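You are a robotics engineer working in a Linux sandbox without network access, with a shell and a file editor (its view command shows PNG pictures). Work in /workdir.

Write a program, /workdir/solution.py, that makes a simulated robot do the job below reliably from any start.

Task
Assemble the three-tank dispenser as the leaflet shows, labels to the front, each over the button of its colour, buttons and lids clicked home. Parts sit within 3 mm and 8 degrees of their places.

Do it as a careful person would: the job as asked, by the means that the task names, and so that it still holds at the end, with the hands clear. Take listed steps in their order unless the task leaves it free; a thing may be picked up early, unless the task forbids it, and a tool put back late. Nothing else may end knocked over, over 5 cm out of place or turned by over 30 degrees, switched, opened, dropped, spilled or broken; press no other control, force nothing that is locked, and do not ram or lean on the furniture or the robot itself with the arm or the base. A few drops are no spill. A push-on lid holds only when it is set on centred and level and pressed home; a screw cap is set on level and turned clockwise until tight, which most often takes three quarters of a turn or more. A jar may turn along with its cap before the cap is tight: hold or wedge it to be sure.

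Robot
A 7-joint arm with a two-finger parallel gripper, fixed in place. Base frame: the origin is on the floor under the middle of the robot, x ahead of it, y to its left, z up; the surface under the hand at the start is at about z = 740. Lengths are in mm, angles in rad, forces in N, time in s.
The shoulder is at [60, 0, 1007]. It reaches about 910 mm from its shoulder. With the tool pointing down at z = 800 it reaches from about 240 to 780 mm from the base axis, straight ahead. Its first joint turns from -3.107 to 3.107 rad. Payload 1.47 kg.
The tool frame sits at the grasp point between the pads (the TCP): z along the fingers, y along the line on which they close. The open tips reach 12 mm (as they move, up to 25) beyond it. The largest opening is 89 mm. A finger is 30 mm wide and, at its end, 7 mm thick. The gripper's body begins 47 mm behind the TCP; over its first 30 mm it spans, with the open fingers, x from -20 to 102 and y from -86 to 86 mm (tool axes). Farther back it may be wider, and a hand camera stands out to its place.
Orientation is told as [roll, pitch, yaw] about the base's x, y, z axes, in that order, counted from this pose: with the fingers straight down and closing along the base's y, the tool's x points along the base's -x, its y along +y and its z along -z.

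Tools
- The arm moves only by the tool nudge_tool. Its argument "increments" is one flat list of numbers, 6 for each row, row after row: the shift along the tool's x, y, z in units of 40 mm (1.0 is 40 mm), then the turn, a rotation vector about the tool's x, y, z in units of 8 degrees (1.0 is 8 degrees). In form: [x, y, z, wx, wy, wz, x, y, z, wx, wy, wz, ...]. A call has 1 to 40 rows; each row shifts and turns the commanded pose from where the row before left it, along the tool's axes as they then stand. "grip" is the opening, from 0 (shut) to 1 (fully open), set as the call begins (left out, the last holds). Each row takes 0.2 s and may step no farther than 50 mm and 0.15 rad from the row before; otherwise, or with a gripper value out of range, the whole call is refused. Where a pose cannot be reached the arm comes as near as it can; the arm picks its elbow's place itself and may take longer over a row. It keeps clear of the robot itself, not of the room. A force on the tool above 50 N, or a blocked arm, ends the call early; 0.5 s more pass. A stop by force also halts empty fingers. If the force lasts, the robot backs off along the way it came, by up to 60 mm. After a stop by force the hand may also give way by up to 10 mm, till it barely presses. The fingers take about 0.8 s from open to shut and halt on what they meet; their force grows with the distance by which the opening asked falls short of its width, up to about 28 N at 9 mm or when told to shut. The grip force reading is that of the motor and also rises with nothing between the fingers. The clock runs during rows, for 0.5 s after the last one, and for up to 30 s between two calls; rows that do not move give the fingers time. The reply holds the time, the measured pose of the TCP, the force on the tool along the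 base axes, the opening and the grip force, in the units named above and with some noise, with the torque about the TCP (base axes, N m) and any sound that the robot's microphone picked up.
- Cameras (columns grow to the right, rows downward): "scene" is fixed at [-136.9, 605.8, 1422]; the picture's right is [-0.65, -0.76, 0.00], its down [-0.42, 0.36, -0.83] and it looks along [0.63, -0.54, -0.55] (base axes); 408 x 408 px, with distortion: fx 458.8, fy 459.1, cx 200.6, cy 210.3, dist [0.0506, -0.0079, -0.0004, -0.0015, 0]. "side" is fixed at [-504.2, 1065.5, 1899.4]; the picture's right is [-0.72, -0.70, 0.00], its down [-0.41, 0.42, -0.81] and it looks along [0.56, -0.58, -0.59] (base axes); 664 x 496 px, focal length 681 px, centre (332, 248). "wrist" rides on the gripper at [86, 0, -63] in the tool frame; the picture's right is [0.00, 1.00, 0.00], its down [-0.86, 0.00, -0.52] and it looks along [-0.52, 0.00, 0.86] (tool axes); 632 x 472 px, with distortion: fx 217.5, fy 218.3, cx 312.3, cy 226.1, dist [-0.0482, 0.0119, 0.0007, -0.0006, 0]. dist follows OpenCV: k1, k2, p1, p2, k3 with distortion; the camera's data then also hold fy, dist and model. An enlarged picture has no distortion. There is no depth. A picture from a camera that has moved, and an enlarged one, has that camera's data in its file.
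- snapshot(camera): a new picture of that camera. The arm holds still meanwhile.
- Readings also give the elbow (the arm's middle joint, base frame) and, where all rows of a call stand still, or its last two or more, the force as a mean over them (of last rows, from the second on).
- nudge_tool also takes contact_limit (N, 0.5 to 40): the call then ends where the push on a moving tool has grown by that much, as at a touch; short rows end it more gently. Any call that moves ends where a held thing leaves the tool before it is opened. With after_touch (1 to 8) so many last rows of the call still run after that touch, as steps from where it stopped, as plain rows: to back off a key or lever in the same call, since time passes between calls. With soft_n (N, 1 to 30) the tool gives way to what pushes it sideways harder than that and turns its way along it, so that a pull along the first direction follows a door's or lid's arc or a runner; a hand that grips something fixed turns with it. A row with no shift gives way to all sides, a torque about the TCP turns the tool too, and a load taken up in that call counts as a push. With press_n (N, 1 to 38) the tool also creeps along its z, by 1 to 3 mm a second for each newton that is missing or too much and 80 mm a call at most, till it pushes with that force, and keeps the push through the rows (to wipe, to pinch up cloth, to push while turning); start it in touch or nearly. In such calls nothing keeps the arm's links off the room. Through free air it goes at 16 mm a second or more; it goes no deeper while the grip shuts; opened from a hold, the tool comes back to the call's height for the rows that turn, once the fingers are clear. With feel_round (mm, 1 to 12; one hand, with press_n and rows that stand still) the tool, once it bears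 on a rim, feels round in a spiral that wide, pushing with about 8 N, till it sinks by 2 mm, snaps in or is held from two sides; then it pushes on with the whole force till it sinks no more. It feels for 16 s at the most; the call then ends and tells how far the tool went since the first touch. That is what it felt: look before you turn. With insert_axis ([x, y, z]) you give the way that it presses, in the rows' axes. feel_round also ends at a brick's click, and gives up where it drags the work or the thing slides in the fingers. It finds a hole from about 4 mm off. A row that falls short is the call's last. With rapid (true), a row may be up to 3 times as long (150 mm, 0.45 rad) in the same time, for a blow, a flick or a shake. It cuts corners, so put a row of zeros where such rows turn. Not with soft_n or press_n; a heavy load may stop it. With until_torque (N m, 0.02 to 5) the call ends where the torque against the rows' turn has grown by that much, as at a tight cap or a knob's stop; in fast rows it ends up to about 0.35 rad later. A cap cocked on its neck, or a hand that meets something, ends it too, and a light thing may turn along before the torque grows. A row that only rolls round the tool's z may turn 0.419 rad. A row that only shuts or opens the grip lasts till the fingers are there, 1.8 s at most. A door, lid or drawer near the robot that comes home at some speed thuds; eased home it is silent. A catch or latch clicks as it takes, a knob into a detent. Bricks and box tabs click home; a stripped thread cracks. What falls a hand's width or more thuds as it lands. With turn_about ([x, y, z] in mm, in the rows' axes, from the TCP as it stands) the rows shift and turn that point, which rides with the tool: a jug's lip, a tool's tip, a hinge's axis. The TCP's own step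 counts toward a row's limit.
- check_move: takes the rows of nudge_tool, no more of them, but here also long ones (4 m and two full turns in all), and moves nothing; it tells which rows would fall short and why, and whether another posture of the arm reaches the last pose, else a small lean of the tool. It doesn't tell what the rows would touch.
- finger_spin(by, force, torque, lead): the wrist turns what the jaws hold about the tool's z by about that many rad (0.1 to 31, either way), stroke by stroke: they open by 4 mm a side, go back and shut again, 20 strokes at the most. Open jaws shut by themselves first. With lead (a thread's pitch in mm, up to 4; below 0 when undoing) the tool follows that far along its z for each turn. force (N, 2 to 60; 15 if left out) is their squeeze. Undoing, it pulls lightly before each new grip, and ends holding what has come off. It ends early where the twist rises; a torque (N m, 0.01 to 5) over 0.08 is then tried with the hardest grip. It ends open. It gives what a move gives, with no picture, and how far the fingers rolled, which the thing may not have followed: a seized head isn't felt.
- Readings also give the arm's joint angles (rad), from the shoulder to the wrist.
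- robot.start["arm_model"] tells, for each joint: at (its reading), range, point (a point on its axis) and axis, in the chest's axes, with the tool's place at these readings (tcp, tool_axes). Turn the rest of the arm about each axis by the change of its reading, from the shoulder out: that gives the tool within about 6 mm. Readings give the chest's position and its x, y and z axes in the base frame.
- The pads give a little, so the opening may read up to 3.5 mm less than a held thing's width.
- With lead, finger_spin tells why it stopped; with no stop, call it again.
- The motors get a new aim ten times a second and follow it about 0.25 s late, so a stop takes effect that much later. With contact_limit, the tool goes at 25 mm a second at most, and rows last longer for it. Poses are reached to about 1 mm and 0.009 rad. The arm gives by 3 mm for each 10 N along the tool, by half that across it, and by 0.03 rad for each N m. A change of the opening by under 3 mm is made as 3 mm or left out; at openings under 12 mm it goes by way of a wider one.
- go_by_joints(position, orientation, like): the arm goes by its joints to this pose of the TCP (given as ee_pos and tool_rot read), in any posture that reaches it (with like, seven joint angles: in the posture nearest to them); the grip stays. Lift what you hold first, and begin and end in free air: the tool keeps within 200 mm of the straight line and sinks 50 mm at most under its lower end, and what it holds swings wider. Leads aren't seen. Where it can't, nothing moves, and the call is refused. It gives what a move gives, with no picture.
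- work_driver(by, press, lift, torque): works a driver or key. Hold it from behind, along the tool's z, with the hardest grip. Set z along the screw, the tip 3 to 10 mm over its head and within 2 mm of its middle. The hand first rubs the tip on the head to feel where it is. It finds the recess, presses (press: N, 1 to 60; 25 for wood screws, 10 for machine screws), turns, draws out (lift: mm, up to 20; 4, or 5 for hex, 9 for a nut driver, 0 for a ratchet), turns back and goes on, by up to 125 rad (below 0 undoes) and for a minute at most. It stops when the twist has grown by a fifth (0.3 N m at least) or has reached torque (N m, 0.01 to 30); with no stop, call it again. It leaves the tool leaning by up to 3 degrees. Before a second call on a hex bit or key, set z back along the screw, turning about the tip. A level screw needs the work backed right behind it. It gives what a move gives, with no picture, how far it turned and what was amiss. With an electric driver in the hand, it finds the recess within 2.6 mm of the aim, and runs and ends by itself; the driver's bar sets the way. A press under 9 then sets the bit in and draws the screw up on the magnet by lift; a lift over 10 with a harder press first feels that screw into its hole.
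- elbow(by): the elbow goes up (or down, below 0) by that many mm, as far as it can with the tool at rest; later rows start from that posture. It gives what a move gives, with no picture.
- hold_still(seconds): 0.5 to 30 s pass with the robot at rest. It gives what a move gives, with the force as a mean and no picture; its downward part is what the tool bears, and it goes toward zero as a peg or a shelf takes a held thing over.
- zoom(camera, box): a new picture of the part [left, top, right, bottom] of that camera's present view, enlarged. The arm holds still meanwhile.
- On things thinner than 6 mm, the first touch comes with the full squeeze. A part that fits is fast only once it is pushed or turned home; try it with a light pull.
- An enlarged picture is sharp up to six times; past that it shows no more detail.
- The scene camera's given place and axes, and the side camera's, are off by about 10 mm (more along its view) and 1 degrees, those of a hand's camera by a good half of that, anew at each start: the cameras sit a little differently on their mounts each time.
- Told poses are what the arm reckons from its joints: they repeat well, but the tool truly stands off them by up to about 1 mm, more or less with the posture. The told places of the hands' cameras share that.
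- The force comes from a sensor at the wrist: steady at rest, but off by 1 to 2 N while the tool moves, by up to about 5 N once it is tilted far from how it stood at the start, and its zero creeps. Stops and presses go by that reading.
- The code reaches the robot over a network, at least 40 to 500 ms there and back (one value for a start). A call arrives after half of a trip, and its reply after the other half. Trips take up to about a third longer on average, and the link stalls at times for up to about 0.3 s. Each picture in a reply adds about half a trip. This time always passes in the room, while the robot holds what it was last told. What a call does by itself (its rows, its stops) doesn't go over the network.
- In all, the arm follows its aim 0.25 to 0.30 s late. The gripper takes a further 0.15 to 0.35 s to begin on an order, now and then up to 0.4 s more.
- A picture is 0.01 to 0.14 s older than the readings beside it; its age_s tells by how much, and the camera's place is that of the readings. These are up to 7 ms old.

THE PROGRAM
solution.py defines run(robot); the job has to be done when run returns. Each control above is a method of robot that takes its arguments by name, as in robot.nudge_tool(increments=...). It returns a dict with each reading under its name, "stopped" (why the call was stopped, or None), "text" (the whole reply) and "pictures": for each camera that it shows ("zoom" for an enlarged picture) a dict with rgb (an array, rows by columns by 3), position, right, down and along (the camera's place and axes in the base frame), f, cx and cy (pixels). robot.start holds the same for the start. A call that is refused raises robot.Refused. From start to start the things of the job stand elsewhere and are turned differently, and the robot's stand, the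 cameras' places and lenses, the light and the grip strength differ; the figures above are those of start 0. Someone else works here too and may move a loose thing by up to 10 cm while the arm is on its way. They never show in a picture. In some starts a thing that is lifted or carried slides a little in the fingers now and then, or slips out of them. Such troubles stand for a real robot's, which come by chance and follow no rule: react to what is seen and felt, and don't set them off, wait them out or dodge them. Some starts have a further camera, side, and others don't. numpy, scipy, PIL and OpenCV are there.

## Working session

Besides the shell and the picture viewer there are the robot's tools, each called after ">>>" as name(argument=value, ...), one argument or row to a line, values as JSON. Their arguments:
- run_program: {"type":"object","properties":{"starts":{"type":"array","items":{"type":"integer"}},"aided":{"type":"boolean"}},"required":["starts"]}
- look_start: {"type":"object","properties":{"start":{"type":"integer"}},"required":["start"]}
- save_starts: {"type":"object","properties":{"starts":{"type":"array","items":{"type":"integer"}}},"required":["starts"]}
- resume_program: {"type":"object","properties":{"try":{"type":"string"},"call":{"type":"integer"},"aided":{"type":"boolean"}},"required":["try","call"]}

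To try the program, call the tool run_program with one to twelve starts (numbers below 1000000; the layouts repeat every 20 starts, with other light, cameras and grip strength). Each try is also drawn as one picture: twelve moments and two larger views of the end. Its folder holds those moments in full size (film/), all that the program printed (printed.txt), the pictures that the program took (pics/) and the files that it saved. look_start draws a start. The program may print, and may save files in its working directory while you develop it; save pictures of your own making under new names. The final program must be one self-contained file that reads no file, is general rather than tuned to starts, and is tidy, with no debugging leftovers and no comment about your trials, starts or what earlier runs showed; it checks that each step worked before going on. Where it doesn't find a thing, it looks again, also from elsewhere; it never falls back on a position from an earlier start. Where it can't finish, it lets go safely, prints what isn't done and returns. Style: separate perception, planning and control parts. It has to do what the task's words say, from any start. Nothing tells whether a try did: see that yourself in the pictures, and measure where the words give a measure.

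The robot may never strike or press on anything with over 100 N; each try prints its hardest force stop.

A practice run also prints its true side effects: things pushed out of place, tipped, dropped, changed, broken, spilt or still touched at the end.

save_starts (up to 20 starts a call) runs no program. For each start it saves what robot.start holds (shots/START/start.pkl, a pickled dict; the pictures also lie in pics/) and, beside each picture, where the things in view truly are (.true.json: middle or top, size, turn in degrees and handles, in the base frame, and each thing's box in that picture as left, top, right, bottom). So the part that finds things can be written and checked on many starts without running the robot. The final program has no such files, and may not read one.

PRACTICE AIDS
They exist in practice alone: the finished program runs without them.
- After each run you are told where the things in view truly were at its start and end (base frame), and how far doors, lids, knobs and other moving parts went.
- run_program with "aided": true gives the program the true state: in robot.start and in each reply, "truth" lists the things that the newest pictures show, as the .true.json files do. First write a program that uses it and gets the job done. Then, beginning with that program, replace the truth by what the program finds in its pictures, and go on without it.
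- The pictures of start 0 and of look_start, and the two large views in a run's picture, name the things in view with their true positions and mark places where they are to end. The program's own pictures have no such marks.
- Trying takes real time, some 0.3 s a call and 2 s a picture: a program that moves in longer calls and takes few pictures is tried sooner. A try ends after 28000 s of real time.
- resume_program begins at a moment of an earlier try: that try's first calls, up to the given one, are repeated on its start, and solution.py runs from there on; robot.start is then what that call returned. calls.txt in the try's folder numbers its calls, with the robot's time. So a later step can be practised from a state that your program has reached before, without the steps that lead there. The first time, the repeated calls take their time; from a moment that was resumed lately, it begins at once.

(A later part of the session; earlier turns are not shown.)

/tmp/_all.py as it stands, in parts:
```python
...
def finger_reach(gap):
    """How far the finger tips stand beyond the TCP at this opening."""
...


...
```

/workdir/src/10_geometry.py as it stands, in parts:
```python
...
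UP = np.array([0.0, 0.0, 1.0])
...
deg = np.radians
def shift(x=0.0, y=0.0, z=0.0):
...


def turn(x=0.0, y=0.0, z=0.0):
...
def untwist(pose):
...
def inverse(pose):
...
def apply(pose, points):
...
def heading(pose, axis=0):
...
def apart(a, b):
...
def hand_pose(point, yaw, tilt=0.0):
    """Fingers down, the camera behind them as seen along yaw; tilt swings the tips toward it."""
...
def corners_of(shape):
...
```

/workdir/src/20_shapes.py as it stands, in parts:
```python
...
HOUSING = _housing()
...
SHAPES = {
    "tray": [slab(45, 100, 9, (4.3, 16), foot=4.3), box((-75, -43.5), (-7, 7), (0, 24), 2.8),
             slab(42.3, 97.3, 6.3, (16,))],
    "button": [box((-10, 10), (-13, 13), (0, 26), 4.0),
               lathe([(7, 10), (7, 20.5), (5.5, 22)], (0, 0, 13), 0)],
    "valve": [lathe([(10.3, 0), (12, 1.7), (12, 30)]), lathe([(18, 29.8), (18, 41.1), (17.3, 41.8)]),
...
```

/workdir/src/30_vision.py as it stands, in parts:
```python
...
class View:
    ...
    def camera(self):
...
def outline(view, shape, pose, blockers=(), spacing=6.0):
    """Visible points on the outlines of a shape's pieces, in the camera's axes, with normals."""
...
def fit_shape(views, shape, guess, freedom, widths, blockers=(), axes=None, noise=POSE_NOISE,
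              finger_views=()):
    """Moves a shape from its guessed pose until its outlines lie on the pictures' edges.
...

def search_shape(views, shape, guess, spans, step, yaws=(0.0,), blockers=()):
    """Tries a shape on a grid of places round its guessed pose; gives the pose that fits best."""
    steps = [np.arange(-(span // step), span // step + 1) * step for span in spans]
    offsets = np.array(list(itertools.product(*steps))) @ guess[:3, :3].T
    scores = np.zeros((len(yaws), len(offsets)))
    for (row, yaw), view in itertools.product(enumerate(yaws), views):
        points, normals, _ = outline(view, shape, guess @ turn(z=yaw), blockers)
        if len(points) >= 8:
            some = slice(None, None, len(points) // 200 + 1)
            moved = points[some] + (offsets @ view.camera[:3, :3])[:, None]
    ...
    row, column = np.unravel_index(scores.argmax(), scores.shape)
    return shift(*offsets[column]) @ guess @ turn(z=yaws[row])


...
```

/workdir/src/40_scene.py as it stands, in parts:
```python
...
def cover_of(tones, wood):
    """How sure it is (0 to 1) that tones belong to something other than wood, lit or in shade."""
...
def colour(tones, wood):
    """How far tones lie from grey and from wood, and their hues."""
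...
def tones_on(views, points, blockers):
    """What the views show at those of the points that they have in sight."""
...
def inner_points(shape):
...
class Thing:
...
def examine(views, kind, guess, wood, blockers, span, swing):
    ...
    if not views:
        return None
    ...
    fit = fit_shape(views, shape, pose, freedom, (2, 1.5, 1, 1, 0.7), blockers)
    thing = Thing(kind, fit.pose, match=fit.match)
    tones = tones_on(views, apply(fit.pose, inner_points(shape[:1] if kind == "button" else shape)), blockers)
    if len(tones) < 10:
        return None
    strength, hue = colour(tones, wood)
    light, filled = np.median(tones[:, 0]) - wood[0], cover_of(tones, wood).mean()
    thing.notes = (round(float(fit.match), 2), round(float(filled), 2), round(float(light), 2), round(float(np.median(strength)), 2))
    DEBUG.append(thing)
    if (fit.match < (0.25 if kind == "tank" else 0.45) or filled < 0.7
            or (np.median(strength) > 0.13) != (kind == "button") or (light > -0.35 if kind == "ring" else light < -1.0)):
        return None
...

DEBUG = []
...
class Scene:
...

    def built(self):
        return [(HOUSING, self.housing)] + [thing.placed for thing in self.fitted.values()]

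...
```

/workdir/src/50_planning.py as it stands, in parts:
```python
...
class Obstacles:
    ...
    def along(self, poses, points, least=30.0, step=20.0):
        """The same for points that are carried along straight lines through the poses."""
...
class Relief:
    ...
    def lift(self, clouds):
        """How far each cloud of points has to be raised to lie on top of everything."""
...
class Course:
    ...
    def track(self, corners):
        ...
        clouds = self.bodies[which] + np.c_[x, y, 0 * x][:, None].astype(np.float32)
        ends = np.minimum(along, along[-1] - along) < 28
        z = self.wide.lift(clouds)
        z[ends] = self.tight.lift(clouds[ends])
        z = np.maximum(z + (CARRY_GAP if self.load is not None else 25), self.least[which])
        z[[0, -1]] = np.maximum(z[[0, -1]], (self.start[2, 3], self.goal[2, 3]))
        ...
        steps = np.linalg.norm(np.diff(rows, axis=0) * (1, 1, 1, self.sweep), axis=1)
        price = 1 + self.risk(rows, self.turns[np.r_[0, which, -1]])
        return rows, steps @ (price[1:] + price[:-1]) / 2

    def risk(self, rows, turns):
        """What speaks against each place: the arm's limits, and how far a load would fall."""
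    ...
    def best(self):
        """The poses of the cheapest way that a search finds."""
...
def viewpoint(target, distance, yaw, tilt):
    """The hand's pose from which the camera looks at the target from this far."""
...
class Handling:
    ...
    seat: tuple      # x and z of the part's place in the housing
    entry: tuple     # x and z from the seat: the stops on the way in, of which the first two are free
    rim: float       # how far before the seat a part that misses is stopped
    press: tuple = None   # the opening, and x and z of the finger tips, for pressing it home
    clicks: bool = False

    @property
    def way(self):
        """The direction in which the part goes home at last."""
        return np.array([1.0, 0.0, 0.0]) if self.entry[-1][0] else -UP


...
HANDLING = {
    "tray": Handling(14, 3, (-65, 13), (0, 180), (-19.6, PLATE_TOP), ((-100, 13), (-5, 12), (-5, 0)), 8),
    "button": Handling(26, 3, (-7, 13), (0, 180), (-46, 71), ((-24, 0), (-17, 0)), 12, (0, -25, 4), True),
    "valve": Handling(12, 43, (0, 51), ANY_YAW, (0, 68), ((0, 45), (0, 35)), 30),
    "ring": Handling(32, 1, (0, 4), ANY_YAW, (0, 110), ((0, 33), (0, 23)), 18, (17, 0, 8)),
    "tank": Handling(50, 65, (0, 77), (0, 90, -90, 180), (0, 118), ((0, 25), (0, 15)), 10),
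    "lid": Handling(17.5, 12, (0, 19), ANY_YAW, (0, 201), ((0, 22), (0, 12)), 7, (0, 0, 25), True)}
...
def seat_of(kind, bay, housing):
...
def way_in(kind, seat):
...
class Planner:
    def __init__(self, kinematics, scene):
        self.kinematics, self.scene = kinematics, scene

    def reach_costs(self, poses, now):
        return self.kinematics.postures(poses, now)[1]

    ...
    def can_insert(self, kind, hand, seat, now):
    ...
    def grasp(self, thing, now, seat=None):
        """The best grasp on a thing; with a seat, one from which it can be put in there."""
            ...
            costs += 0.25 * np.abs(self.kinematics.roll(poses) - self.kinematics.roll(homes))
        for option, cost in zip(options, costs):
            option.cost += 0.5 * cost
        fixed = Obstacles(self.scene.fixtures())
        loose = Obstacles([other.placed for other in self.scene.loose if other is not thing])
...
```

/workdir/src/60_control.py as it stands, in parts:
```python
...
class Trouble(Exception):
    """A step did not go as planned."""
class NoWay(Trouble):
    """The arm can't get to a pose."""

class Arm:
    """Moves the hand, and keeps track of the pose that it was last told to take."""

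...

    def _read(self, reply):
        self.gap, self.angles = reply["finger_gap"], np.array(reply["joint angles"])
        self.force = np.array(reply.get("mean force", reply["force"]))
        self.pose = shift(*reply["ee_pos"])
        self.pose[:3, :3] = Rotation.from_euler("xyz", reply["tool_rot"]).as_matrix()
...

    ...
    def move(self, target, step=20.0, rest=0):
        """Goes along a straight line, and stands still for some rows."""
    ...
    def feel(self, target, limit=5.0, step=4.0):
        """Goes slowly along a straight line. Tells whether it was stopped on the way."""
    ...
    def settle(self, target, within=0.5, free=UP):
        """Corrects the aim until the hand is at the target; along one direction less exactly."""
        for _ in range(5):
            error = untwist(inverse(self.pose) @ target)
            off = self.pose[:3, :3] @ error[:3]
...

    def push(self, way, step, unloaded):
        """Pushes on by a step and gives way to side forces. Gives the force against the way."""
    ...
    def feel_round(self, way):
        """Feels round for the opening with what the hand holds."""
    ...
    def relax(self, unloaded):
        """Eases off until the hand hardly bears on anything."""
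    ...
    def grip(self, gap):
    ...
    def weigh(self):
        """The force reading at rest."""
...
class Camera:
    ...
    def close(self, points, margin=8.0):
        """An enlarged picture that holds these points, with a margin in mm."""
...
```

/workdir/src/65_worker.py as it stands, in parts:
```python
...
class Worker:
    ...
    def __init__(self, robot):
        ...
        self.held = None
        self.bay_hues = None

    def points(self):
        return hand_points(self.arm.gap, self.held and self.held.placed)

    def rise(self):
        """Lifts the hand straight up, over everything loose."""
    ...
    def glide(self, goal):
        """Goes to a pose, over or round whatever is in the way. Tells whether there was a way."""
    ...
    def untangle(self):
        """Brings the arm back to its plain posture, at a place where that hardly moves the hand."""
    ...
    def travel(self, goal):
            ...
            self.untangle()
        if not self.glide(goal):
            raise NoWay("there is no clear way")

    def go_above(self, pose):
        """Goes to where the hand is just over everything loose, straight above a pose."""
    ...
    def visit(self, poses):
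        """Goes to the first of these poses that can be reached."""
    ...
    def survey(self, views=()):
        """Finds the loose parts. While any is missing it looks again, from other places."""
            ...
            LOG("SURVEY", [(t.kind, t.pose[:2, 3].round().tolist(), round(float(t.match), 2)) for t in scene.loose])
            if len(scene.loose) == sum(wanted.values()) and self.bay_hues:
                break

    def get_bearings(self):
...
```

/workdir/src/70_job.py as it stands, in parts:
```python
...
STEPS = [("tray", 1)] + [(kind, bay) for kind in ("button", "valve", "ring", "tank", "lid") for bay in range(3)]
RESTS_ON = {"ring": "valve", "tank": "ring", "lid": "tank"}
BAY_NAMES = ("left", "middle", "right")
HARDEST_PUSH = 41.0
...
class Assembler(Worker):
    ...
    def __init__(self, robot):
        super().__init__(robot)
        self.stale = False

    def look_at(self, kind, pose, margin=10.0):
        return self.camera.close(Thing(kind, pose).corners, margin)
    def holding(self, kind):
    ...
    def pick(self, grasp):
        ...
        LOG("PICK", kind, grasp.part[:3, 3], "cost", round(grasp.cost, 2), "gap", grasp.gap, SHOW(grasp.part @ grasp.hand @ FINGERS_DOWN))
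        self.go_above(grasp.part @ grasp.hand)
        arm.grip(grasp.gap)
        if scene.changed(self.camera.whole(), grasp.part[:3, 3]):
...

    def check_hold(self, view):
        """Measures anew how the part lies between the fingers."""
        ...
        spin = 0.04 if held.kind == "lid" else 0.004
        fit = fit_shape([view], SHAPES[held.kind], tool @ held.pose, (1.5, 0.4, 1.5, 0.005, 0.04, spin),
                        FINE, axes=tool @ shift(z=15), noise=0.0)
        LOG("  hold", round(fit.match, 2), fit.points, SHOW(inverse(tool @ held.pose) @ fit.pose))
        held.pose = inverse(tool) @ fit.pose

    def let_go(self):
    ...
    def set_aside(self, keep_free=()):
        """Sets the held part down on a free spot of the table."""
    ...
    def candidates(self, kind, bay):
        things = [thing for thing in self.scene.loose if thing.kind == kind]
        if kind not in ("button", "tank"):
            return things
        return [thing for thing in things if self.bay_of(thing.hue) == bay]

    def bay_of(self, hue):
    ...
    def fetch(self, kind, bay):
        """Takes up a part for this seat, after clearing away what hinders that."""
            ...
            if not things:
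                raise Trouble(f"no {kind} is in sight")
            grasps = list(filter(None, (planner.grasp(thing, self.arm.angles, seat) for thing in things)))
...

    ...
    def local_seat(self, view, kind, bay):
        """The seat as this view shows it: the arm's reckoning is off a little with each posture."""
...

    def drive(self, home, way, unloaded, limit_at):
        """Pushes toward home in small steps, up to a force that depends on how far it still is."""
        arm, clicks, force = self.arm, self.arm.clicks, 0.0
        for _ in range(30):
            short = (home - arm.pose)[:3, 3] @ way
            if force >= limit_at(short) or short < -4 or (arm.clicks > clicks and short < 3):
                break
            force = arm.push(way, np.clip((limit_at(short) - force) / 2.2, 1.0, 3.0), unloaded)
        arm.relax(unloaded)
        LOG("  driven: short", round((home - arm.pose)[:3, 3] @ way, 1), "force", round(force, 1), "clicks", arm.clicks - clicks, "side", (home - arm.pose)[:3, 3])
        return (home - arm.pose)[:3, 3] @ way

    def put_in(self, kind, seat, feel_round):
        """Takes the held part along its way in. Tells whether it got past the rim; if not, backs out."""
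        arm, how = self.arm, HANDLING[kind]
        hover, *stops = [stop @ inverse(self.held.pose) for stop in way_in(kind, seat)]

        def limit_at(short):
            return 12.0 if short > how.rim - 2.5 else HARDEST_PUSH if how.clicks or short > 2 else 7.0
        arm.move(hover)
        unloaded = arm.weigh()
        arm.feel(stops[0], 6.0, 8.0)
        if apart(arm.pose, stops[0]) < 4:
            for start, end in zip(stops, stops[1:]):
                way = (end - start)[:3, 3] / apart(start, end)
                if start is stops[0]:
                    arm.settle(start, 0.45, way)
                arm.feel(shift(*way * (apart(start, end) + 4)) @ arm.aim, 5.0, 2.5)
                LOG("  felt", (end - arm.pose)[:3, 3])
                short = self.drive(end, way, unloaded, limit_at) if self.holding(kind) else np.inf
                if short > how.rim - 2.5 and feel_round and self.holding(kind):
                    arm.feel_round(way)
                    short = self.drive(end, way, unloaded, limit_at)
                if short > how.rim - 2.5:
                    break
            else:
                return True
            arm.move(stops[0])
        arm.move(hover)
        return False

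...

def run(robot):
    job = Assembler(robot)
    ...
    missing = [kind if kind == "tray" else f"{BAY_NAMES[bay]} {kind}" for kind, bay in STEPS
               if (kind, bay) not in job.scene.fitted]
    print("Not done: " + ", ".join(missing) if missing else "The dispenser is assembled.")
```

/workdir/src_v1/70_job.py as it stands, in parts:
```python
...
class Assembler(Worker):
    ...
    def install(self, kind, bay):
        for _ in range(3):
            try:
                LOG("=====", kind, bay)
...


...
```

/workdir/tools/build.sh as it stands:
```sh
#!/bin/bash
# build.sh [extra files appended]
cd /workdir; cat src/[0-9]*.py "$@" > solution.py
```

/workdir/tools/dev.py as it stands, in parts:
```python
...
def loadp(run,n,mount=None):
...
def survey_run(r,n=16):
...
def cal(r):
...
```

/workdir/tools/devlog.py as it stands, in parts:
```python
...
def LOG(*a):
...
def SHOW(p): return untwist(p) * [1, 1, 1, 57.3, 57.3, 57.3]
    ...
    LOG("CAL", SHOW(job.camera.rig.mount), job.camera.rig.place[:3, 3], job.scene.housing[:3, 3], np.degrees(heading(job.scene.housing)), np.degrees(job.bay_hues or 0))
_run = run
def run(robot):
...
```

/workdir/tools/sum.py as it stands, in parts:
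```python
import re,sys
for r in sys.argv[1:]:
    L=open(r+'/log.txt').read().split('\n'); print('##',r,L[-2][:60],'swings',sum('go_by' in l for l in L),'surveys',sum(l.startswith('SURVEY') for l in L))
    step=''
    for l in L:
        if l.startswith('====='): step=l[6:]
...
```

```bash
cd /workdir; cp -r src src_v2; python3 - <<'EOF'
import re
def sub(f, a, b, n=1):
    s=open(f).read(); assert s.count(a)>=1, (f,a); assert n!=1 or s.count(a)==1, (f,a,s.count(a)); open(f,'w').write(s.replace(a,b))

# ---- vision: search_shape with axes
f='src/30_vision.py'
sub(f,'''def search_shape(views, shape, guess, spans, step, yaws=(0.0,), blockers=()):
    """Tries a shape on a grid of places round its guessed pose; gives the pose that fits best."""
    steps = [np.arange(-(span // step), span // step + 1) * step for span in spans]
    offsets = np.array(list(itertools.product(*steps))) @ guess[:3, :3].T
    scores = np.zeros((len(yaws), len(offsets)))
    for (row, yaw), view in itertools.product(enumerate(yaws), views):
        points, normals, _ = outline(view, shape, guess @ turn(z=yaw), blockers)
''','''def search_shape(views, shape, guess, spans, step, yaws=(0.0,), blockers=(), axes=None):
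    """Tries a shape on a grid of places round its guessed pose; gives the pose that fits best.

    The grid lies along the axes (the shape's own by default), and the yaws are about their z.
    """
    axes = guess if axes is None else axes
    steps = [np.arange(-(span // step), span // step + 1) * step for span in spans]
    offsets = np.array(list(itertools.product(*steps))) @ axes[:3, :3].T
    poses = [axes @ turn(z=yaw) @ inverse(axes) @ guess for yaw in yaws]
    scores = np.zeros((len(poses), len(offsets)))
    for (row, pose), view in itertools.product(enumerate(poses), views):
        points, normals, _ = outline(view, shape, pose, blockers)
''')
sub(f,"return shift(*offsets[column]) @ guess @ turn(z=yaws[row])","return shift(*offsets[column]) @ poses[row]")

# ---- scene: colour test on its own
f='src/40_scene.py'
sub(f,'''    thing = Thing(kind, fit.pose, match=fit.match)
    tones = tones_on(views, apply(fit.pose, inner_points(shape[:1] if kind == "button" else shape)), blockers)
    if len(tones) < 10:
        return None
    strength, hue = colour(tones, wood)
    light, filled = np.median(tones[:, 0]) - wood[0], cover_of(tones, wood).mean()
    thing.notes = (round(float(fit.match), 2), round(float(filled), 2), round(float(light), 2), round(float(np.median(strength)), 2))
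    DEBUG.append(thing)
    if (fit.match < (0.25 if kind == "tank" else 0.45) or filled < 0.7
''','''    return recognise(views, kind, fit, wood, blockers)


def recognise(views, kind, fit, wood, blockers):
    """The part that a fit stands for, if its edges and its colour bear that out; else None."""
    thing, shape = Thing(kind, fit.pose, match=fit.match), SHAPES[kind]
    tones = tones_on(views, apply(fit.pose, inner_points(shape[:1] if kind == "button" else shape)), blockers)
    if len(tones) < 10:
        return None
    strength, hue = colour(tones, wood)
    light, filled = np.median(tones[:, 0]) - wood[0], cover_of(tones, wood).mean()
    thing.notes = (round(float(fit.match), 2), round(float(filled), 2), round(float(light), 2), round(float(np.median(strength)), 2))
    DEBUG.append(thing)
    if (fit.match < (0.25 if kind == "tank" else 0.45) or filled < 0.7
''')

# ---- planning
f='src/50_planning.py'
sub(f,'''        ends = np.minimum(along, along[-1] - along) < 28
        z = self.wide.lift(clouds)
        z[ends] = self.tight.lift(clouds[ends])
''','''        tight, wide = self.tight.lift(clouds), self.wide.lift(clouds)
        narrow = wide > tight + 130
        z = np.where(narrow | (np.minimum(along, along[-1] - along) < 28), tight, wide)
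''')
sub(f,"price = 1 + self.risk(rows, self.turns[np.r_[0, which, -1]])","price = 1 + self.risk(rows, self.turns[np.r_[0, which, -1]]) + 25 * np.r_[0, narrow, 0]")
sub(f,'''    entry: tuple     # x and z from the seat: the stops on the way in, of which the first two are free
    rim: float       # how far before the seat a part that misses is stopped
    press: tuple = None   # the opening, and x and z of the finger tips, for pressing it home
    clicks: bool = False

    @property
    def way(self):
        """The direction in which the part goes home at last."""
        return np.array([1.0, 0.0, 0.0]) if self.entry[-1][0] else -UP
''','''    entry: tuple     # x and z from the seat: two free stops on the way in
    rim: float       # how far before the seat a part that misses is stopped
    press: tuple     # the opening, and x and z of the finger tips, for pressing it home
    clicks: bool = False

    @property
    def way(self):
        """The direction in which the part goes home at last."""
        return np.array([1.0, 0.0, 0.0]) if self.entry[-1][0] else -UP
''')
sub(f,"((-100, 13), (-5, 12), (-5, 0)), 8),","((-100, 13), (-5, 12)), 7, (0, -90, 8)),")
sub(f,"((0, 45), (0, 35)), 30),","((0, 45), (0, 35)), 30, (0, 0, 60)),")
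sub(f,"((0, 25), (0, 15)), 10),","((0, 25), (0, 15)), 10, (43, 0, 90)),")
sub(f,'''        self.kinematics, self.scene = kinematics, scene

    def reach_costs''','''        self.kinematics, self.scene = kinematics, scene
        self.failed = []   # the hand's poses at grasps that came to nothing

    def reach_costs''')
sub(f,'''        for option, cost in zip(options, costs):
            option.cost += 0.5 * cost
''','''        for option, pose, cost in zip(options, poses, costs):
            option.cost += 0.5 * cost + 3 * sum(
                apart(pose, other) < 25 and np.linalg.norm(untwist(inverse(other) @ pose)[3:]) < deg(25)
                for other in self.failed)
''')

# ---- control
f='src/60_control.py'
sub(f,'''        self.force = np.array(reply.get("mean force", reply["force"]))
''','''        self.force, self.moment = np.array(reply.get("mean force", reply["force"])), np.array(reply["moment"])
''')
sub(f,"        for _ in range(5):\n            error = untwist","        for _ in range(3):\n            error = untwist")

f='src/65_worker.py'
sub(f,'''        if not self.glide(goal):
            raise NoWay("there is no clear way")
''','''        if self.glide(goal):
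            return
        if not self.held and np.isfinite(self.planner.reach_costs([goal], self.arm.angles)[0]):
            self.untangle()
            if self.glide(goal):
                return
        raise NoWay("there is no clear way")
''')
sub(f,'''        self.bay_hues = None

''','''        self.bay_hues = None
        self.lost = dict.fromkeys(SHAPES, 0)

''')
sub(f,'''            if len(scene.loose) == sum(wanted.values()) and self.bay_hues:
                break
''','''            missing = {kind: count - sum(thing.kind == kind for thing in scene.loose)
                       for kind, count in wanted.items()}
            if self.bay_hues and all(missing[kind] <= self.lost[kind] for kind in SHAPES):
                break
        self.lost = missing
''')
EOF
python3 - <<'EOF'
f='/workdir/src/70_job.py'
s=open(f).read()
a=s.index('    def drive(self'); b=s.index('def run(robot)')
new='''    def drive(self, home, way, unloaded, limit_at):
        """Pushes toward home in small steps, up to a force that depends on how far it still is.

        A part that slips on as the hand eases off is pushed again. Gives the distance left.
        """
        arm, clicks, force = self.arm, self.arm.clicks, 0.0

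        def short():
            return (home - arm.pose)[:3, 3] @ way

        def finished():
            return force >= limit_at(short()) or short() < -4 or (arm.clicks > clicks and short() < 3)
        for _ in range(30):
            if finished():
                arm.relax(unloaded)
                if finished():
                    break
                force = 0.0
            force = arm.push(way, np.clip((limit_at(short()) - force) / 2.2, 1.0, 3.0), unloaded)
        arm.relax(unloaded)
        LOG("  driven: short", round(short(), 1), "force", round(force, 1), "clicks", arm.clicks - clicks, "side", (home - arm.pose)[:3, 3])
        return short()

    def lower_between_rails(self, seat, home):
        """Lowers the tray onto the plate. Where it meets a rail, it steps away from that side."""
        arm, high, unloaded = self.arm, self.arm.aim, self.arm.moment
        for _ in range(6):
            arm.feel(shift(z=-16) @ high, 3.0, 2.5)
            LOG("  lowered", (arm.pose - home)[:3, 3])
            if (arm.pose - home)[2, 3] < 3:
                return True
            arm.move(shift(z=-1.5) @ arm.aim, rest=2)
            high = shift(*-np.sign((arm.moment - unloaded) @ seat[:3, 0]) * 0.8 * seat[:3, 1]) @ high
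            arm.move(high)
        return False

    def put_in(self, kind, seat, feel_round):
        """Takes the held part along its way in. Tells whether it got well in; if not, backs out."""
        arm, how, way = self.arm, HANDLING[kind], seat[:3, :3] @ HANDLING[kind].way
        hover, start, home = [stop @ inverse(self.held.pose) for stop in way_in(kind, seat)]

        def limit_at(short):
            return 14.0 if short > how.rim - 2.5 else HARDEST_PUSH if how.clicks or short > 2 else 7.0
        arm.move(hover)
        unloaded = arm.weigh()
        arm.feel(start, 6.0, 8.0)
        if apart(arm.pose, start) < 4:
            arm.settle(start, 0.6, way)
            if kind != "tray" or self.lower_between_rails(seat, home):
                arm.feel(shift(*way * ((home - start)[:3, 3] @ way + 4)) @ arm.aim, 5.0, 2.5)
                LOG("  felt", (home - arm.pose)[:3, 3])
                short = self.drive(home, way, unloaded, limit_at) if self.holding(kind) else np.inf
                if short > how.rim - 2.5 and feel_round and self.holding(kind):
                    arm.feel_round(way)
                    short = self.drive(home, way, unloaded, limit_at)
                if short < 0.55 * how.rim:
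                    return True
            arm.move(start)
        arm.move(hover)
        return False

    def insert(self, kind, bay):
        """Puts the held part in its seat and lets go. Gives the seat as it was seen."""
        arm, seat = self.arm, seat_of(kind, bay, self.scene.housing)
        self.travel(way_in(kind, seat)[0] @ inverse(self.held.pose))
        for attempt in range(4):
            view = self.camera.close(np.r_[apply(arm.pose, self.held.corners), Thing(kind, seat).corners], 12)
            self.check_hold(view)
            if not self.planner.can_insert(kind, inverse(self.held.pose), seat, arm.angles):
                raise NoWay(f"the {kind} has slid too far in the fingers")
            seat = self.local_seat(view, kind, bay)
            if self.put_in(kind, seat, attempt > 0 and kind != "tray") and self.holding(kind):
                self.let_go()
                return seat
        raise Trouble(f"the {kind} doesn't go in")

    def press_home(self, kind, seat):
        """Presses a part that sits in its seat home with the finger tips."""
        arm, how = self.arm, HANDLING[kind]
        (gap, x, z), way = how.press, seat[:3, :3] @ how.way
        home = seat @ hand_pose((x, 0, z + finger_reach(gap)), 0)
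        start = shift(*-way * (how.rim + 5)) @ home
        self.withdraw()
        arm.grip(gap)
        self.travel(start)
        arm.settle(start, 0.8, way)
        unloaded = arm.weigh()
        arm.feel(shift(*way * (how.rim + 9)) @ arm.aim, 5.0, 2.5)
        self.drive(home, way, unloaded, lambda short: HARDEST_PUSH if how.clicks else 28.0 if short > 1.5 else 14.0)
        arm.move(start)

    def withdraw(self):
        """Lifts the open fingers off the part that they have let go."""
        self.arm.move(shift(z=35) @ self.arm.aim)

    def inspect(self, kind, bay, yaw):
        """Looks at a seat. Gives it as seen, and the part that is found in or just before it."""
        scene, shape, how = self.scene, SHAPES[kind], HANDLING[kind]
        seat = seat_of(kind, bay, scene.housing)
        target = apply(seat, corners_of(shape).mean(0))
        if not self.visit(viewpoint(target, far, heading(seat) + yaw, deg(tilt))
                          for far, tilt in ((190, -8), (190, 0), (240, 0), (300, 8))):
            raise NoWay(f"the {kind} can't be looked at")
        view = self.look_at(kind, seat, 22)
        seat = self.local_seat(view, kind, bay)
        others = scene.built(but=(kind, bay))
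        guess = search_shape([view], shape, seat @ shift(*-8 * how.way), 11 * np.abs(how.way), 1.0, blockers=others)
        fit = fit_shape([view], shape, guess, np.r_[0.6 + 2 * np.abs(how.way), 0.02, 0.02, 0.03], FINE, others, noise=0.0)
        thing = recognise([view], kind, fit, scene.wood, others)
        LOG("  placed", kind, DEBUG[-1].notes, fit.points, SHOW(inverse(seat) @ fit.pose), thing is not None)
        return seat, thing if fit.match > 0.5 else None

    # ---- The steps

    def install(self, kind, bay):
        scene, how = self.scene, HANDLING[kind]
        if self.stale:
            self.survey()
            self.stale = False
        self.fetch(kind, bay)
        hue, clicks = self.held.hue, self.arm.clicks
        seat = self.insert(kind, bay)
        scene.fitted[kind, bay] = Thing(kind, seat_of(kind, bay, scene.housing), hue)
        if how.clicks and self.arm.clicks == clicks:
            self.press_home(kind, seat)

    def confirm(self, kind, bay):
        """Makes sure that the right part is home in a seat, pressing it if it stands out."""
        for yaw in deg([0, 25, -25]):
            seat, thing = self.inspect(kind, bay, yaw)
            if thing is None or (kind in COLOURED and self.bay_of(thing.hue) != bay):
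                continue
            off = untwist(inverse(seat) @ thing.pose)
            if np.linalg.norm(off[3:]) > deg(6):
                continue
            if off[:3] @ HANDLING[kind].way < -2:
                self.press_home(kind, seat)
            elif np.linalg.norm(off[:3]) < 2.6:
                return
        del self.scene.fitted[kind, bay]
        raise Trouble(f"the {kind} is not in its place")

    def recover(self, trouble):
        """Gets the hand free and empty after something went wrong."""
        arm = self.arm
        self.stale |= not isinstance(trouble, NoWay)
        arm.weigh()
        if self.held and self.holding(self.held.kind):
            try:
                self.set_aside()
            except Trouble:
                if self.holding(self.held.kind):
                    raise
        self.stale |= self.held is not None
        self.held = None
        arm.grip(arm.gap + 10)
        self.rise()

    def complete(self, kind, bay):
        """Tries a step until it is seen to be done."""
        self.done.discard((kind, bay))
        for _ in range(5):
            try:
                LOG("=====", kind, bay)
                LOG_STATE(self)
                if (kind, bay) not in self.scene.fitted:
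                    self.install(kind, bay)
                self.confirm(kind, bay)
                self.done.add((kind, bay))
                return
            except Missing:
                LOG("TROUBLE missing", kind, bay)
                return
            except Trouble as trouble:
                LOG("TROUBLE", kind, bay, trouble)
                LOG_STATE(self)
                self.recover(trouble)

    def assemble(self):
        for kind, bay in STEPS:
            if kind not in RESTS_ON or (RESTS_ON[kind], bay) in self.done:
                self.complete(kind, bay)


'''
s=s[:a]+new+s[b:]
s=s.replace('''        self.stale = False

    def look_at''','''        self.stale, self.done = False, set()

    def look_at''')
s=s.replace('''               if (kind, bay) not in job.scene.fitted]''','''               if (kind, bay) not in job.done]''')
s=s.replace('raise Trouble(f"no {kind} is in sight")','raise Missing(f"no {kind} is in sight")')
s=s.replace('''        if kind not in ("button", "tank"):
            return things
        return [thing for thing in things if self.bay_of(thing.hue) == bay]''','''        return [thing for thing in things if kind not in COLOURED or self.bay_of(thing.hue) == bay]''')
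s=s.replace('''BAY_NAMES =''','''COLOURED = ("button", "tank")
BAY_NAMES =''')
s=s.replace('''        self.go_above(grasp.part @ grasp.hand)
''','''        self.planner.failed.append(grasp.part @ grasp.hand)
        self.go_above(grasp.part @ grasp.hand)
''')
s=s.replace('''        fit = fit_shape([view], SHAPES[held.kind], tool @ held.pose, (1.5, 0.4, 1.5, 0.005, 0.04, spin),
                        FINE, axes=tool @ shift(z=15), noise=0.0)
        LOG("  hold", round(fit.match, 2), fit.points, SHOW(inverse(tool @ held.pose) @ fit.pose))
''','''        shape, pads = SHAPES[held.kind], tool @ shift(z=15)
        slid = search_shape([view], shape, tool @ held.pose, (9, 9, 0), 1.0, deg(np.arange(-18, 19, 3)),
                            axes=pads @ turn(x=np.pi / 2))
        fit, other = (fit_shape([view], shape, guess, (1.5, 0.4, 1.5, 0.005, 0.04, spin), FINE, axes=pads, noise=0.0)
                      for guess in (tool @ held.pose, slid))
        LOG("  hold", round(fit.match, 2), fit.points, SHOW(inverse(tool @ held.pose) @ fit.pose), "| slid", round(other.match, 2), other.points, SHOW(inverse(tool @ held.pose) @ other.pose))
        if other.match > fit.match + 0.07:
            LOG("  SLID")
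            fit = other
''')
open(f,'w').write(s)
f='/workdir/src/60_control.py'
s=open(f).read()
s=s.replace('''class Arm:''','''class Missing(Trouble):
    """A part is nowhere to be found."""


class Arm:''')
open(f,'w').write(s)
f='/workdir/src/40_scene.py'
s=open(f).read()
s=s.replace('''    def built(self):
        return [(HOUSING, self.housing)] + [thing.placed for thing in self.fitted.values()]''','''    def built(self, but=None):
        return [(HOUSING, self.housing)] + [thing.placed for key, thing in self.fitted.items() if key != but]''')
open(f,'w').write(s)
f='/workdir/tools/devlog.py'
s=open(f).read()
s=s.replace('''_run = run''','''def LOG_STATE(job):
    s = job.scene; T = lambda t: t and (t.kind, t.pose, t.hue)
    _pickle.dump(dict(rig=(job.camera.rig.place, job.camera.rig.mount, job.camera.rig._readings), table=(s.table.axes, s.table.low, s.table.high), housing=s.housing, leaflet=s.leaflet, wood=s.wood,
        loose=[T(t) for t in s.loose], fitted={k: T(t) for k, t in s.fitted.items()}, held=T(job.held), hues=job.bay_hues, done=job.done, angles=job.arm.angles, aim=job.arm.aim, gap=job.arm.gap,
        start={k: v for k, v in job.arm.robot.start.items() if k not in ("pictures", "truth")}), open(f"state{job.arm.robot.n:04d}.pkl", "wb"))
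_run = run''')
open(f,'w').write(s)
EOF
grep -n "placed" -B3 runs/018_start5/log.txt | grep -E "zoom|placed" | paste - - | awk '{print $1,$(NF-10),$(NF-9),$(NF-8),$(NF-7)}' | tr '\n' ';'
```

```text
108-#109 110: placed tray 0.91;152-#145 154: placed button 0.99;190-#176 placed button 0.99 81;233-#211 235: placed button 0.96;274-#244 276: placed valve 0.91;310-#273 312: placed valve 0.92;345-#300 347: placed valve 0.91;402-#348 ring 0.77 233 [;464-#401 466: placed ring 0.74;520-#449 522: placed ring 0.75;559-#481 561: placed tank 0.64;597-#512 placed tank 0.72 341;633-#541 placed tank 0.79 339;675-#575 677: placed lid 0.85;720-#613 722: placed lid 0.86;763-#648 placed lid 0.85 266;
```

```bash
cd /workdir; sed -i 's/self.failed = \[\]   # the hand.s poses at grasps that came to nothing/self.tried = []   # the hand'"'"'s poses at earlier grasps, which are not tried again so readily/; s/for other in self.failed/for other in self.tried/' src/50_planning.py; sed -i 's/planner.failed/planner.tried/' src/70_job.py
cat > tools/insp.py <<'EOF'
exec(open('/workdir/tools/dev.py').read())
import time
r='runs/018_start5'; V,S,H=survey_run(r); rig=cal(r)[0]
pics=[109,145,176,211,244,273,300,348,401,449,481,512,541,575,613,648]
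def insp(n,kind,bay,fitted):
    v=loadp(r,n,rig); shape,how=SHAPES[kind],HANDLING[kind]; seat=seat_of(kind,bay,H)
    others=[(HOUSING,H)]+[(SHAPES[k],seat_of(k,b,H)) for k,b in fitted if (k,b)!=(kind,bay)]
    guess = search_shape([v], shape, seat @ shift(*-8 * how.way), 11 * np.abs(how.way), 1.0, blockers=others)
    fit = fit_shape([v], shape, guess, np.r_[0.6 + 2 * np.abs(how.way), 0.02, 0.02, 0.03], FINE, others, noise=0.0)
    DEBUG.append(Thing(kind,seat)); DEBUG[-1].notes=None
    t=recognise([v],kind,fit,S.wood,others)
    print(kind,bay,'present' if (kind,bay) in fitted else 'ABSENT',DEBUG[-1].notes,SHOW(inverse(seat)@fit.pose).round(1),t is not None, t and round(np.degrees(t.hue)))
for i,(k,b) in enumerate(STEPS):
    if b!=2: insp(pics[i],k,b,STEPS[:i+1])
    if k in RESTS_ON and b!=2: insp(pics[i-3],k,b,STEPS[:i-2])
EOF
python3 tools/insp.py
```

```text
tray 1 present (0.91, 1.0, 0.39, 0.01) [0.  0.4 0.1 0.2 0.2 0.1] True 0
button 0 present (0.99, 1.0, -0.06, 0.36) [-0.2  0.2 -0.1 -0.3  0.1  0.2] True 108
button 1 present (0.99, 1.0, 0.22, 0.35) [-0.2  0.2 -0.3 -0.1 -0.  -0. ] True 27
valve 0 present (0.91, 1.0, 0.68, 0.01) [-0.8  0.1  0.6 -0.1 -0.1 -0. ] True 0
valve 1 present (0.92, 1.0, 0.56, 0.01) [-0.7 -0.3  0.3  0.1 -0.  -0.1] True 0
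ring 0 present (0.77, 1.0, -0.62, 0.02) [-0.1 -0.2  0.6  0.2  0.2 -0.2] True 0
ring 0 ABSENT (0.4, 1.0, 0.57, 0.01) [-0.6  0.  -5.6  0.4  0.5 -0.1] False None
ring 1 present (0.73, 1.0, -0.37, 0.02) [-0.7 -0.4  0.1  0.1 -0.3 -0.1] True 0
ring 1 ABSENT (0.39, 1.0, 0.42, 0.0) [-0.8 -0.4 -5.7  0.1  0.3 -0.1] False None
tank 0 present (0.64, 1.0, 0.18, 0.01) [-0.2 -0.1 -0.4  0.   0.7  0.7] True 105
tank 0 ABSENT (0.35, 1.0, -0.63, 0.02) [-0.7  0.7  7.  -1.8 -1.1  0.3] True -151
tank 1 present (0.72, 0.99, 0.17, 0.01) [-0.   0.1 -0.4 -0.   0.4  0. ] True 27
tank 1 ABSENT (0.23, 1.0, -0.39, 0.02) [ 0.3  0.4  3.3 -0.5  0.2  0.8] False None
lid 0 present (0.85, 1.0, 0.59, 0.01) [-0.2 -0.7  0.6 -0.   0.9  0.7] True 0
lid 0 ABSENT (0.22, 1.0, 0.34, 0.0) [ 0.1 -0.1 -5.2  0.3  0.4  1. ] False None
lid 1 present (0.86, 1.0, 0.59, 0.01) [ 0.   0.2  0.7 -0.1  0.8  0. ] True 0
lid 1 ABSENT (0.26, 1.0, 0.23, 0.0) [ 0.1  0.2 -5.   0.   0.4  0.2] False None
```

```bash
cd /workdir; python3 - <<'EOF'
f='src/40_scene.py'
s=open(f).read()
s=s.replace('light, filled = np.median(tones[:, 0]) - wood[0], cover_of(tones, wood).mean()','light = np.percentile(tones[:, 0], 25 if kind == "ring" else 50) - wood[0]\n    filled = cover_of(tones, wood).mean()')
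open(f,'w').write(s)
EOF
python3 tools/insp.py | grep ring; tools/build.sh tools/devlog.py; python3 -c "import ast;ast.parse(open('solution.py').read())"
```

```text
ring 0 present (0.77, 1.0, -0.68, 0.02) [-0.1 -0.2  0.6  0.2  0.2 -0.2] True 0
ring 0 ABSENT (0.4, 1.0, 0.5, 0.01) [-0.6  0.  -5.6  0.4  0.5 -0.1] False None
ring 1 present (0.73, 1.0, -0.42, 0.02) [-0.7 -0.4  0.1  0.1 -0.3 -0.1] True 0
ring 1 ABSENT (0.39, 1.0, 0.32, 0.0) [-0.8 -0.4 -5.7  0.1  0.3 -0.1] False None
```

>>> run_program(
  starts=[2,7],
  aided=true,
)

```text
start 2: the program ran to its end; ended at 936 s after 562 calls; force stops 0; side effects: none; picture: runs/019_start2/film.png
truly, at the start (base frame, mm): drip tray middle [307.0, 252.0, 752.0], turned -59.0 degrees; valve middle [315.0, -27.0, 770.0], turned 100.0 degrees; seal ring middle [577.0, -86.0, 744.0], turned 58.0 degrees; green label tank middle [584.0, 242.0, 785.0], turned -65.0 degrees; valve middle [570.0, -169.0, 770.0], turned -135.0 degrees; seal ring middle [588.0, 92.0, 744.0], turned -34.0 degrees; yellow label tank middle [500.0, 160.0, 785.0], turned -101.0 degrees; valve middle [442.0, -432.0, 770.0], turned 145.0 degrees; seal ring middle [562.0, 28.0, 744.0], turned 58.0 degrees; pink label tank middle [519.0, 337.0, 785.0], turned 105.0 degrees; green push button middle [252.0, -317.0, 753.0], turned -89.0 degrees; tank lid middle [345.0, -246.0, 752.0], turned -162.0 degrees; yellow push button middle [242.0, -372.0, 753.0], turned -103.0 degrees; tank lid middle [431.0, -336.0, 752.0], turned -80.0 degrees; pink push button middle [311.0, -310.0, 753.0], turned -94.0 degrees; tank lid middle [337.0, -374.0, 752.0], turned -76.0 degrees
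truly, at the end (base frame, mm): drip tray middle [416.0, -55.0, 757.0], turned -90.0 degrees; valve middle [450.0, 25.0, 838.0], turned 169.0 degrees; seal ring middle [450.0, 25.0, 854.0], turned 118.0 degrees; green label tank middle [451.0, 24.0, 903.0], turned -90.0 degrees; valve middle [450.0, -135.0, 838.0], turned -168.0 degrees; seal ring middle [450.0, -136.0, 854.0], turned -78.0 degrees; yellow label tank middle [450.0, -56.0, 903.0], turned -89.0 degrees; valve middle [450.0, -55.0, 838.0], turned 164.0 degrees; seal ring middle [450.0, -56.0, 854.0], turned -59.0 degrees; pink label tank middle [451.0, -135.0, 903.0], turned -90.0 degrees; green push button middle [410.0, 25.0, 824.0], turned -90.0 degrees; tank lid middle [451.0, 24.0, 954.0], turned -90.0 degrees; yellow push button middle [410.0, -55.0, 824.0], turned -90.0 degrees; tank lid middle [450.0, -56.0, 954.0], turned -89.0 degrees; pink push button middle [410.0, -135.0, 824.0], turned -90.0 degrees; tank lid middle [451.0, -135.0, 954.0], turned -90.0 degrees
The dispenser is assembled.

start 7: the program ran to its end; ended at 1121 s after 651 calls; force stops 0; side effects: none; picture: runs/019_start7/film.png
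truly, at the start (base frame, mm): drip tray middle [74.0, 513.0, 752.0], turned -76.0 degrees; valve middle [719.0, -133.0, 770.0], turned 161.0 degrees; seal ring middle [488.0, 470.0, 744.0], turned 170.0 degrees; green label tank middle [280.0, 431.0, 785.0], turned -23.0 degrees; valve middle [397.0, 190.0, 770.0], turned -152.0 degrees; yellow label tank middle [376.0, 469.0, 785.0], turned -31.0 degrees; valve middle [630.0, -113.0, 770.0], turned -118.0 degrees; seal ring middle [155.0, 677.0, 744.0], turned -31.0 degrees; pink label tank middle [337.0, 581.0, 785.0], turned -51.0 degrees; green push button middle [521.0, 20.0, 753.0], turned -33.0 degrees; tank lid middle [565.0, 118.0, 752.0], turned -50.0 degrees; yellow push button middle [595.0, -45.0, 753.0], turned -29.0 degrees; tank lid middle [611.0, 57.0, 752.0], turned -48.0 degrees; pink push button middle [483.0, 63.0, 753.0], turned -53.0 degrees; tank lid middle [688.0, -51.0, 752.0], turned -57.0 degrees
truly, at the end (base frame, mm): drip tray middle [439.0, 291.0, 757.0], turned -45.0 degrees; valve middle [406.0, 371.0, 838.0], turned -109.0 degrees; seal ring middle [464.0, 315.0, 854.0], turned 110.0 degrees; green label tank middle [280.0, 431.0, 785.0], turned -23.0 degrees; valve middle [464.0, 315.0, 838.0], turned 52.0 degrees; yellow label tank middle [464.0, 315.0, 903.0], turned -45.0 degrees; valve middle [504.0, 114.0, 758.0], turned -131.0 degrees; seal ring middle [406.0, 370.0, 854.0], turned -30.0 degrees; pink label tank middle [337.0, 581.0, 785.0], turned -51.0 degrees; green push button middle [378.0, 343.0, 824.0], turned -45.0 degrees; tank lid middle [565.0, 118.0, 752.0], turned -50.0 degrees; yellow push button middle [435.0, 286.0, 824.0], turned -45.0 degrees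; tank lid middle [464.0, 315.0, 954.0], turned -45.0 degrees; pink push button middle [491.0, 230.0, 824.0], turned -45.0 degrees; tank lid middle [688.0, -51.0, 752.0], turned -57.0 degrees; dispenser leaflet middle [786.0, 101.0, 888.0], turned -55.0 degrees
Not done: right valve, right ring, left tank, right tank, left lid, right lid
```

```bash
cd /workdir; python3 tools/sum.py runs/019_start2 runs/019_start7; grep -n "^SURVEY\|SLID\|lowered" runs/019_start*/log.txt | cut -c1-520
```

```text
## runs/019_start2 END real 764 cpu 49 swings 1 surveys 1
## runs/019_start7 END real 835 cpu 102 swings 11 surveys 7
   tray 1 | TROUBLE tray 1 stopped in row 31: the held thing left the tool; the commanded pose is now the measured one
   tray 1 | TROUBLE tray 1 stopped in row 6: the held thing left the tool; the commanded pose is now the measured one
   valve 2 | TROUBLE valve 2 stopped in row 22: the held thing left the tool; the commanded pose is now the measured one
   valve 2 | TROUBLE missing valve 2
   tank 0 | TROUBLE missing tank 0
   tank 1 | TROUBLE tank 1 the tank is no longer where it was
runs/019_start2/log.txt:39:SURVEY [('tray', [320.0, 258.0], 0.77), ('tank', [520.0, 336.0], 0.85), ('tank', [501.0, 159.0], 0.83), ('tank', [585.0, 241.0], 0.78), ('lid', [432.0, -336.0], 0.91), ('lid', [346.0, -247.0], 0.81), ('lid', [337.0, -374.0], 0.73), ('valve', [442.0, -432.0], 0.84), ('valve', [570.0, -170.0], 0.83), ('valve', [315.0, -27.0], 0.8), ('button', [237.0, -371.0], 0.95), ('button', [306.0, -310.0], 0.83), ('button', [246.0, -317.0], 0.82), ('ring', [578.0, -87.0], 0.91), ('ring', [588.0, 90.0], 
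runs/019_start2/log.txt:88:  lowered [-3.96  0.13  6.61]
runs/019_start2/log.txt:92:  lowered [-3.76  0.93  5.51]
runs/019_start2/log.txt:96:  lowered [-5.56  2.13  7.61]
runs/019_start2/log.txt:100:  lowered [-3.16  0.73  0.01]
runs/019_start7/log.txt:41:SURVEY [('tray', [89.0, 517.0], 0.73), ('tank', [376.0, 470.0], 0.81), ('tank', [337.0, 581.0], 0.81), ('tank', [280.0, 431.0], 0.79), ('lid', [689.0, -51.0], 0.88), ('lid', [611.0, 58.0], 0.84), ('lid', [565.0, 119.0], 0.82), ('valve', [631.0, -113.0], 0.84), ('valve', [720.0, -133.0], 0.84), ('valve', [397.0, 190.0], 0.77), ('button', [479.0, 60.0], 0.96), ('button', [518.0, 16.0], 0.93), ('button', [592.0, -50.0], 0.92), ('ring', [538.0, 430.0], 0.88), ('ring', [489.0, 471.0], 0.87), (
runs/019_start7/log.txt:94:SURVEY [('tray', [89.0, 517.0], 0.68), ('tank', [376.0, 470.0], 0.86), ('tank', [281.0, 431.0], 0.85), ('tank', [337.0, 581.0], 0.81), ('lid', [689.0, -51.0], 0.86), ('lid', [611.0, 58.0], 0.83), ('lid', [565.0, 119.0], 0.81), ('valve', [631.0, -113.0], 0.85), ('valve', [720.0, -133.0], 0.84), ('valve', [265.0, 283.0], 0.77), ('button', [479.0, 60.0], 0.95), ('button', [518.0, 16.0], 0.9), ('button', [592.0, -50.0], 0.89), ('ring', [489.0, 471.0], 0.88), ('ring', [538.0, 430.0], 0.88), ('
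runs/019_start7/log.txt:146:SURVEY [('tray', [89.0, 517.0], 0.72), ('tank', [281.0, 431.0], 0.86), ('tank', [376.0, 470.0], 0.86), ('tank', [337.0, 581.0], 0.83), ('lid', [689.0, -51.0], 0.86), ('lid', [564.0, 119.0], 0.84), ('lid', [611.0, 58.0], 0.82), ('valve', [631.0, -112.0], 0.85), ('valve', [719.0, -133.0], 0.83), ('valve', [263.0, 283.0], 0.77), ('button', [478.0, 60.0], 0.95), ('button', [518.0, 16.0], 0.92), ('button', [592.0, -50.0], 0.92), ('ring', [538.0, 430.0], 0.88), ('ring', [489.0, 471.0], 0.86), 
runs/019_start7/log.txt:191:  lowered [-2.77 -3.81  7.16]
runs/019_start7/log.txt:195:  lowered [-4.67 -2.81 -0.34]
runs/019_start7/log.txt:446:SURVEY [('tank', [281.0, 431.0], 0.87), ('tank', [376.0, 470.0], 0.86), ('tank', [337.0, 581.0], 0.83), ('lid', [689.0, -51.0], 0.85), ('lid', [611.0, 58.0], 0.82), ('lid', [565.0, 119.0], 0.82), ('ring', [538.0, 430.0], 0.89), ('ring', [489.0, 471.0], 0.88), ('ring', [155.0, 678.0], 0.82)]
runs/019_start7/log.txt:472:SURVEY [('tank', [337.0, 581.0], 0.8), ('tank', [376.0, 470.0], 0.8), ('tank', [281.0, 431.0], 0.77), ('lid', [689.0, -51.0], 0.85), ('lid', [611.0, 58.0], 0.83), ('lid', [565.0, 119.0], 0.78), ('ring', [488.0, 471.0], 0.89), ('ring', [538.0, 430.0], 0.87), ('ring', [155.0, 678.0], 0.78)]
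runs/019_start7/log.txt:498:SURVEY [('tank', [337.0, 581.0], 0.88), ('tank', [281.0, 431.0], 0.87), ('tank', [376.0, 470.0], 0.86), ('lid', [565.0, 118.0], 0.86), ('lid', [689.0, -51.0], 0.85), ('lid', [611.0, 58.0], 0.83), ('ring', [538.0, 430.0], 0.87), ('ring', [489.0, 470.0], 0.87), ('ring', [156.0, 678.0], 0.83)]
runs/019_start7/log.txt:615:SURVEY [('tank', [281.0, 431.0], 0.87), ('tank', [376.0, 470.0], 0.86), ('tank', [337.0, 581.0], 0.83), ('lid', [688.0, -51.0], 0.86), ('lid', [611.0, 58.0], 0.84), ('lid', [564.0, 119.0], 0.83), ('ring', [538.0, 430.0], 0.88)]
```

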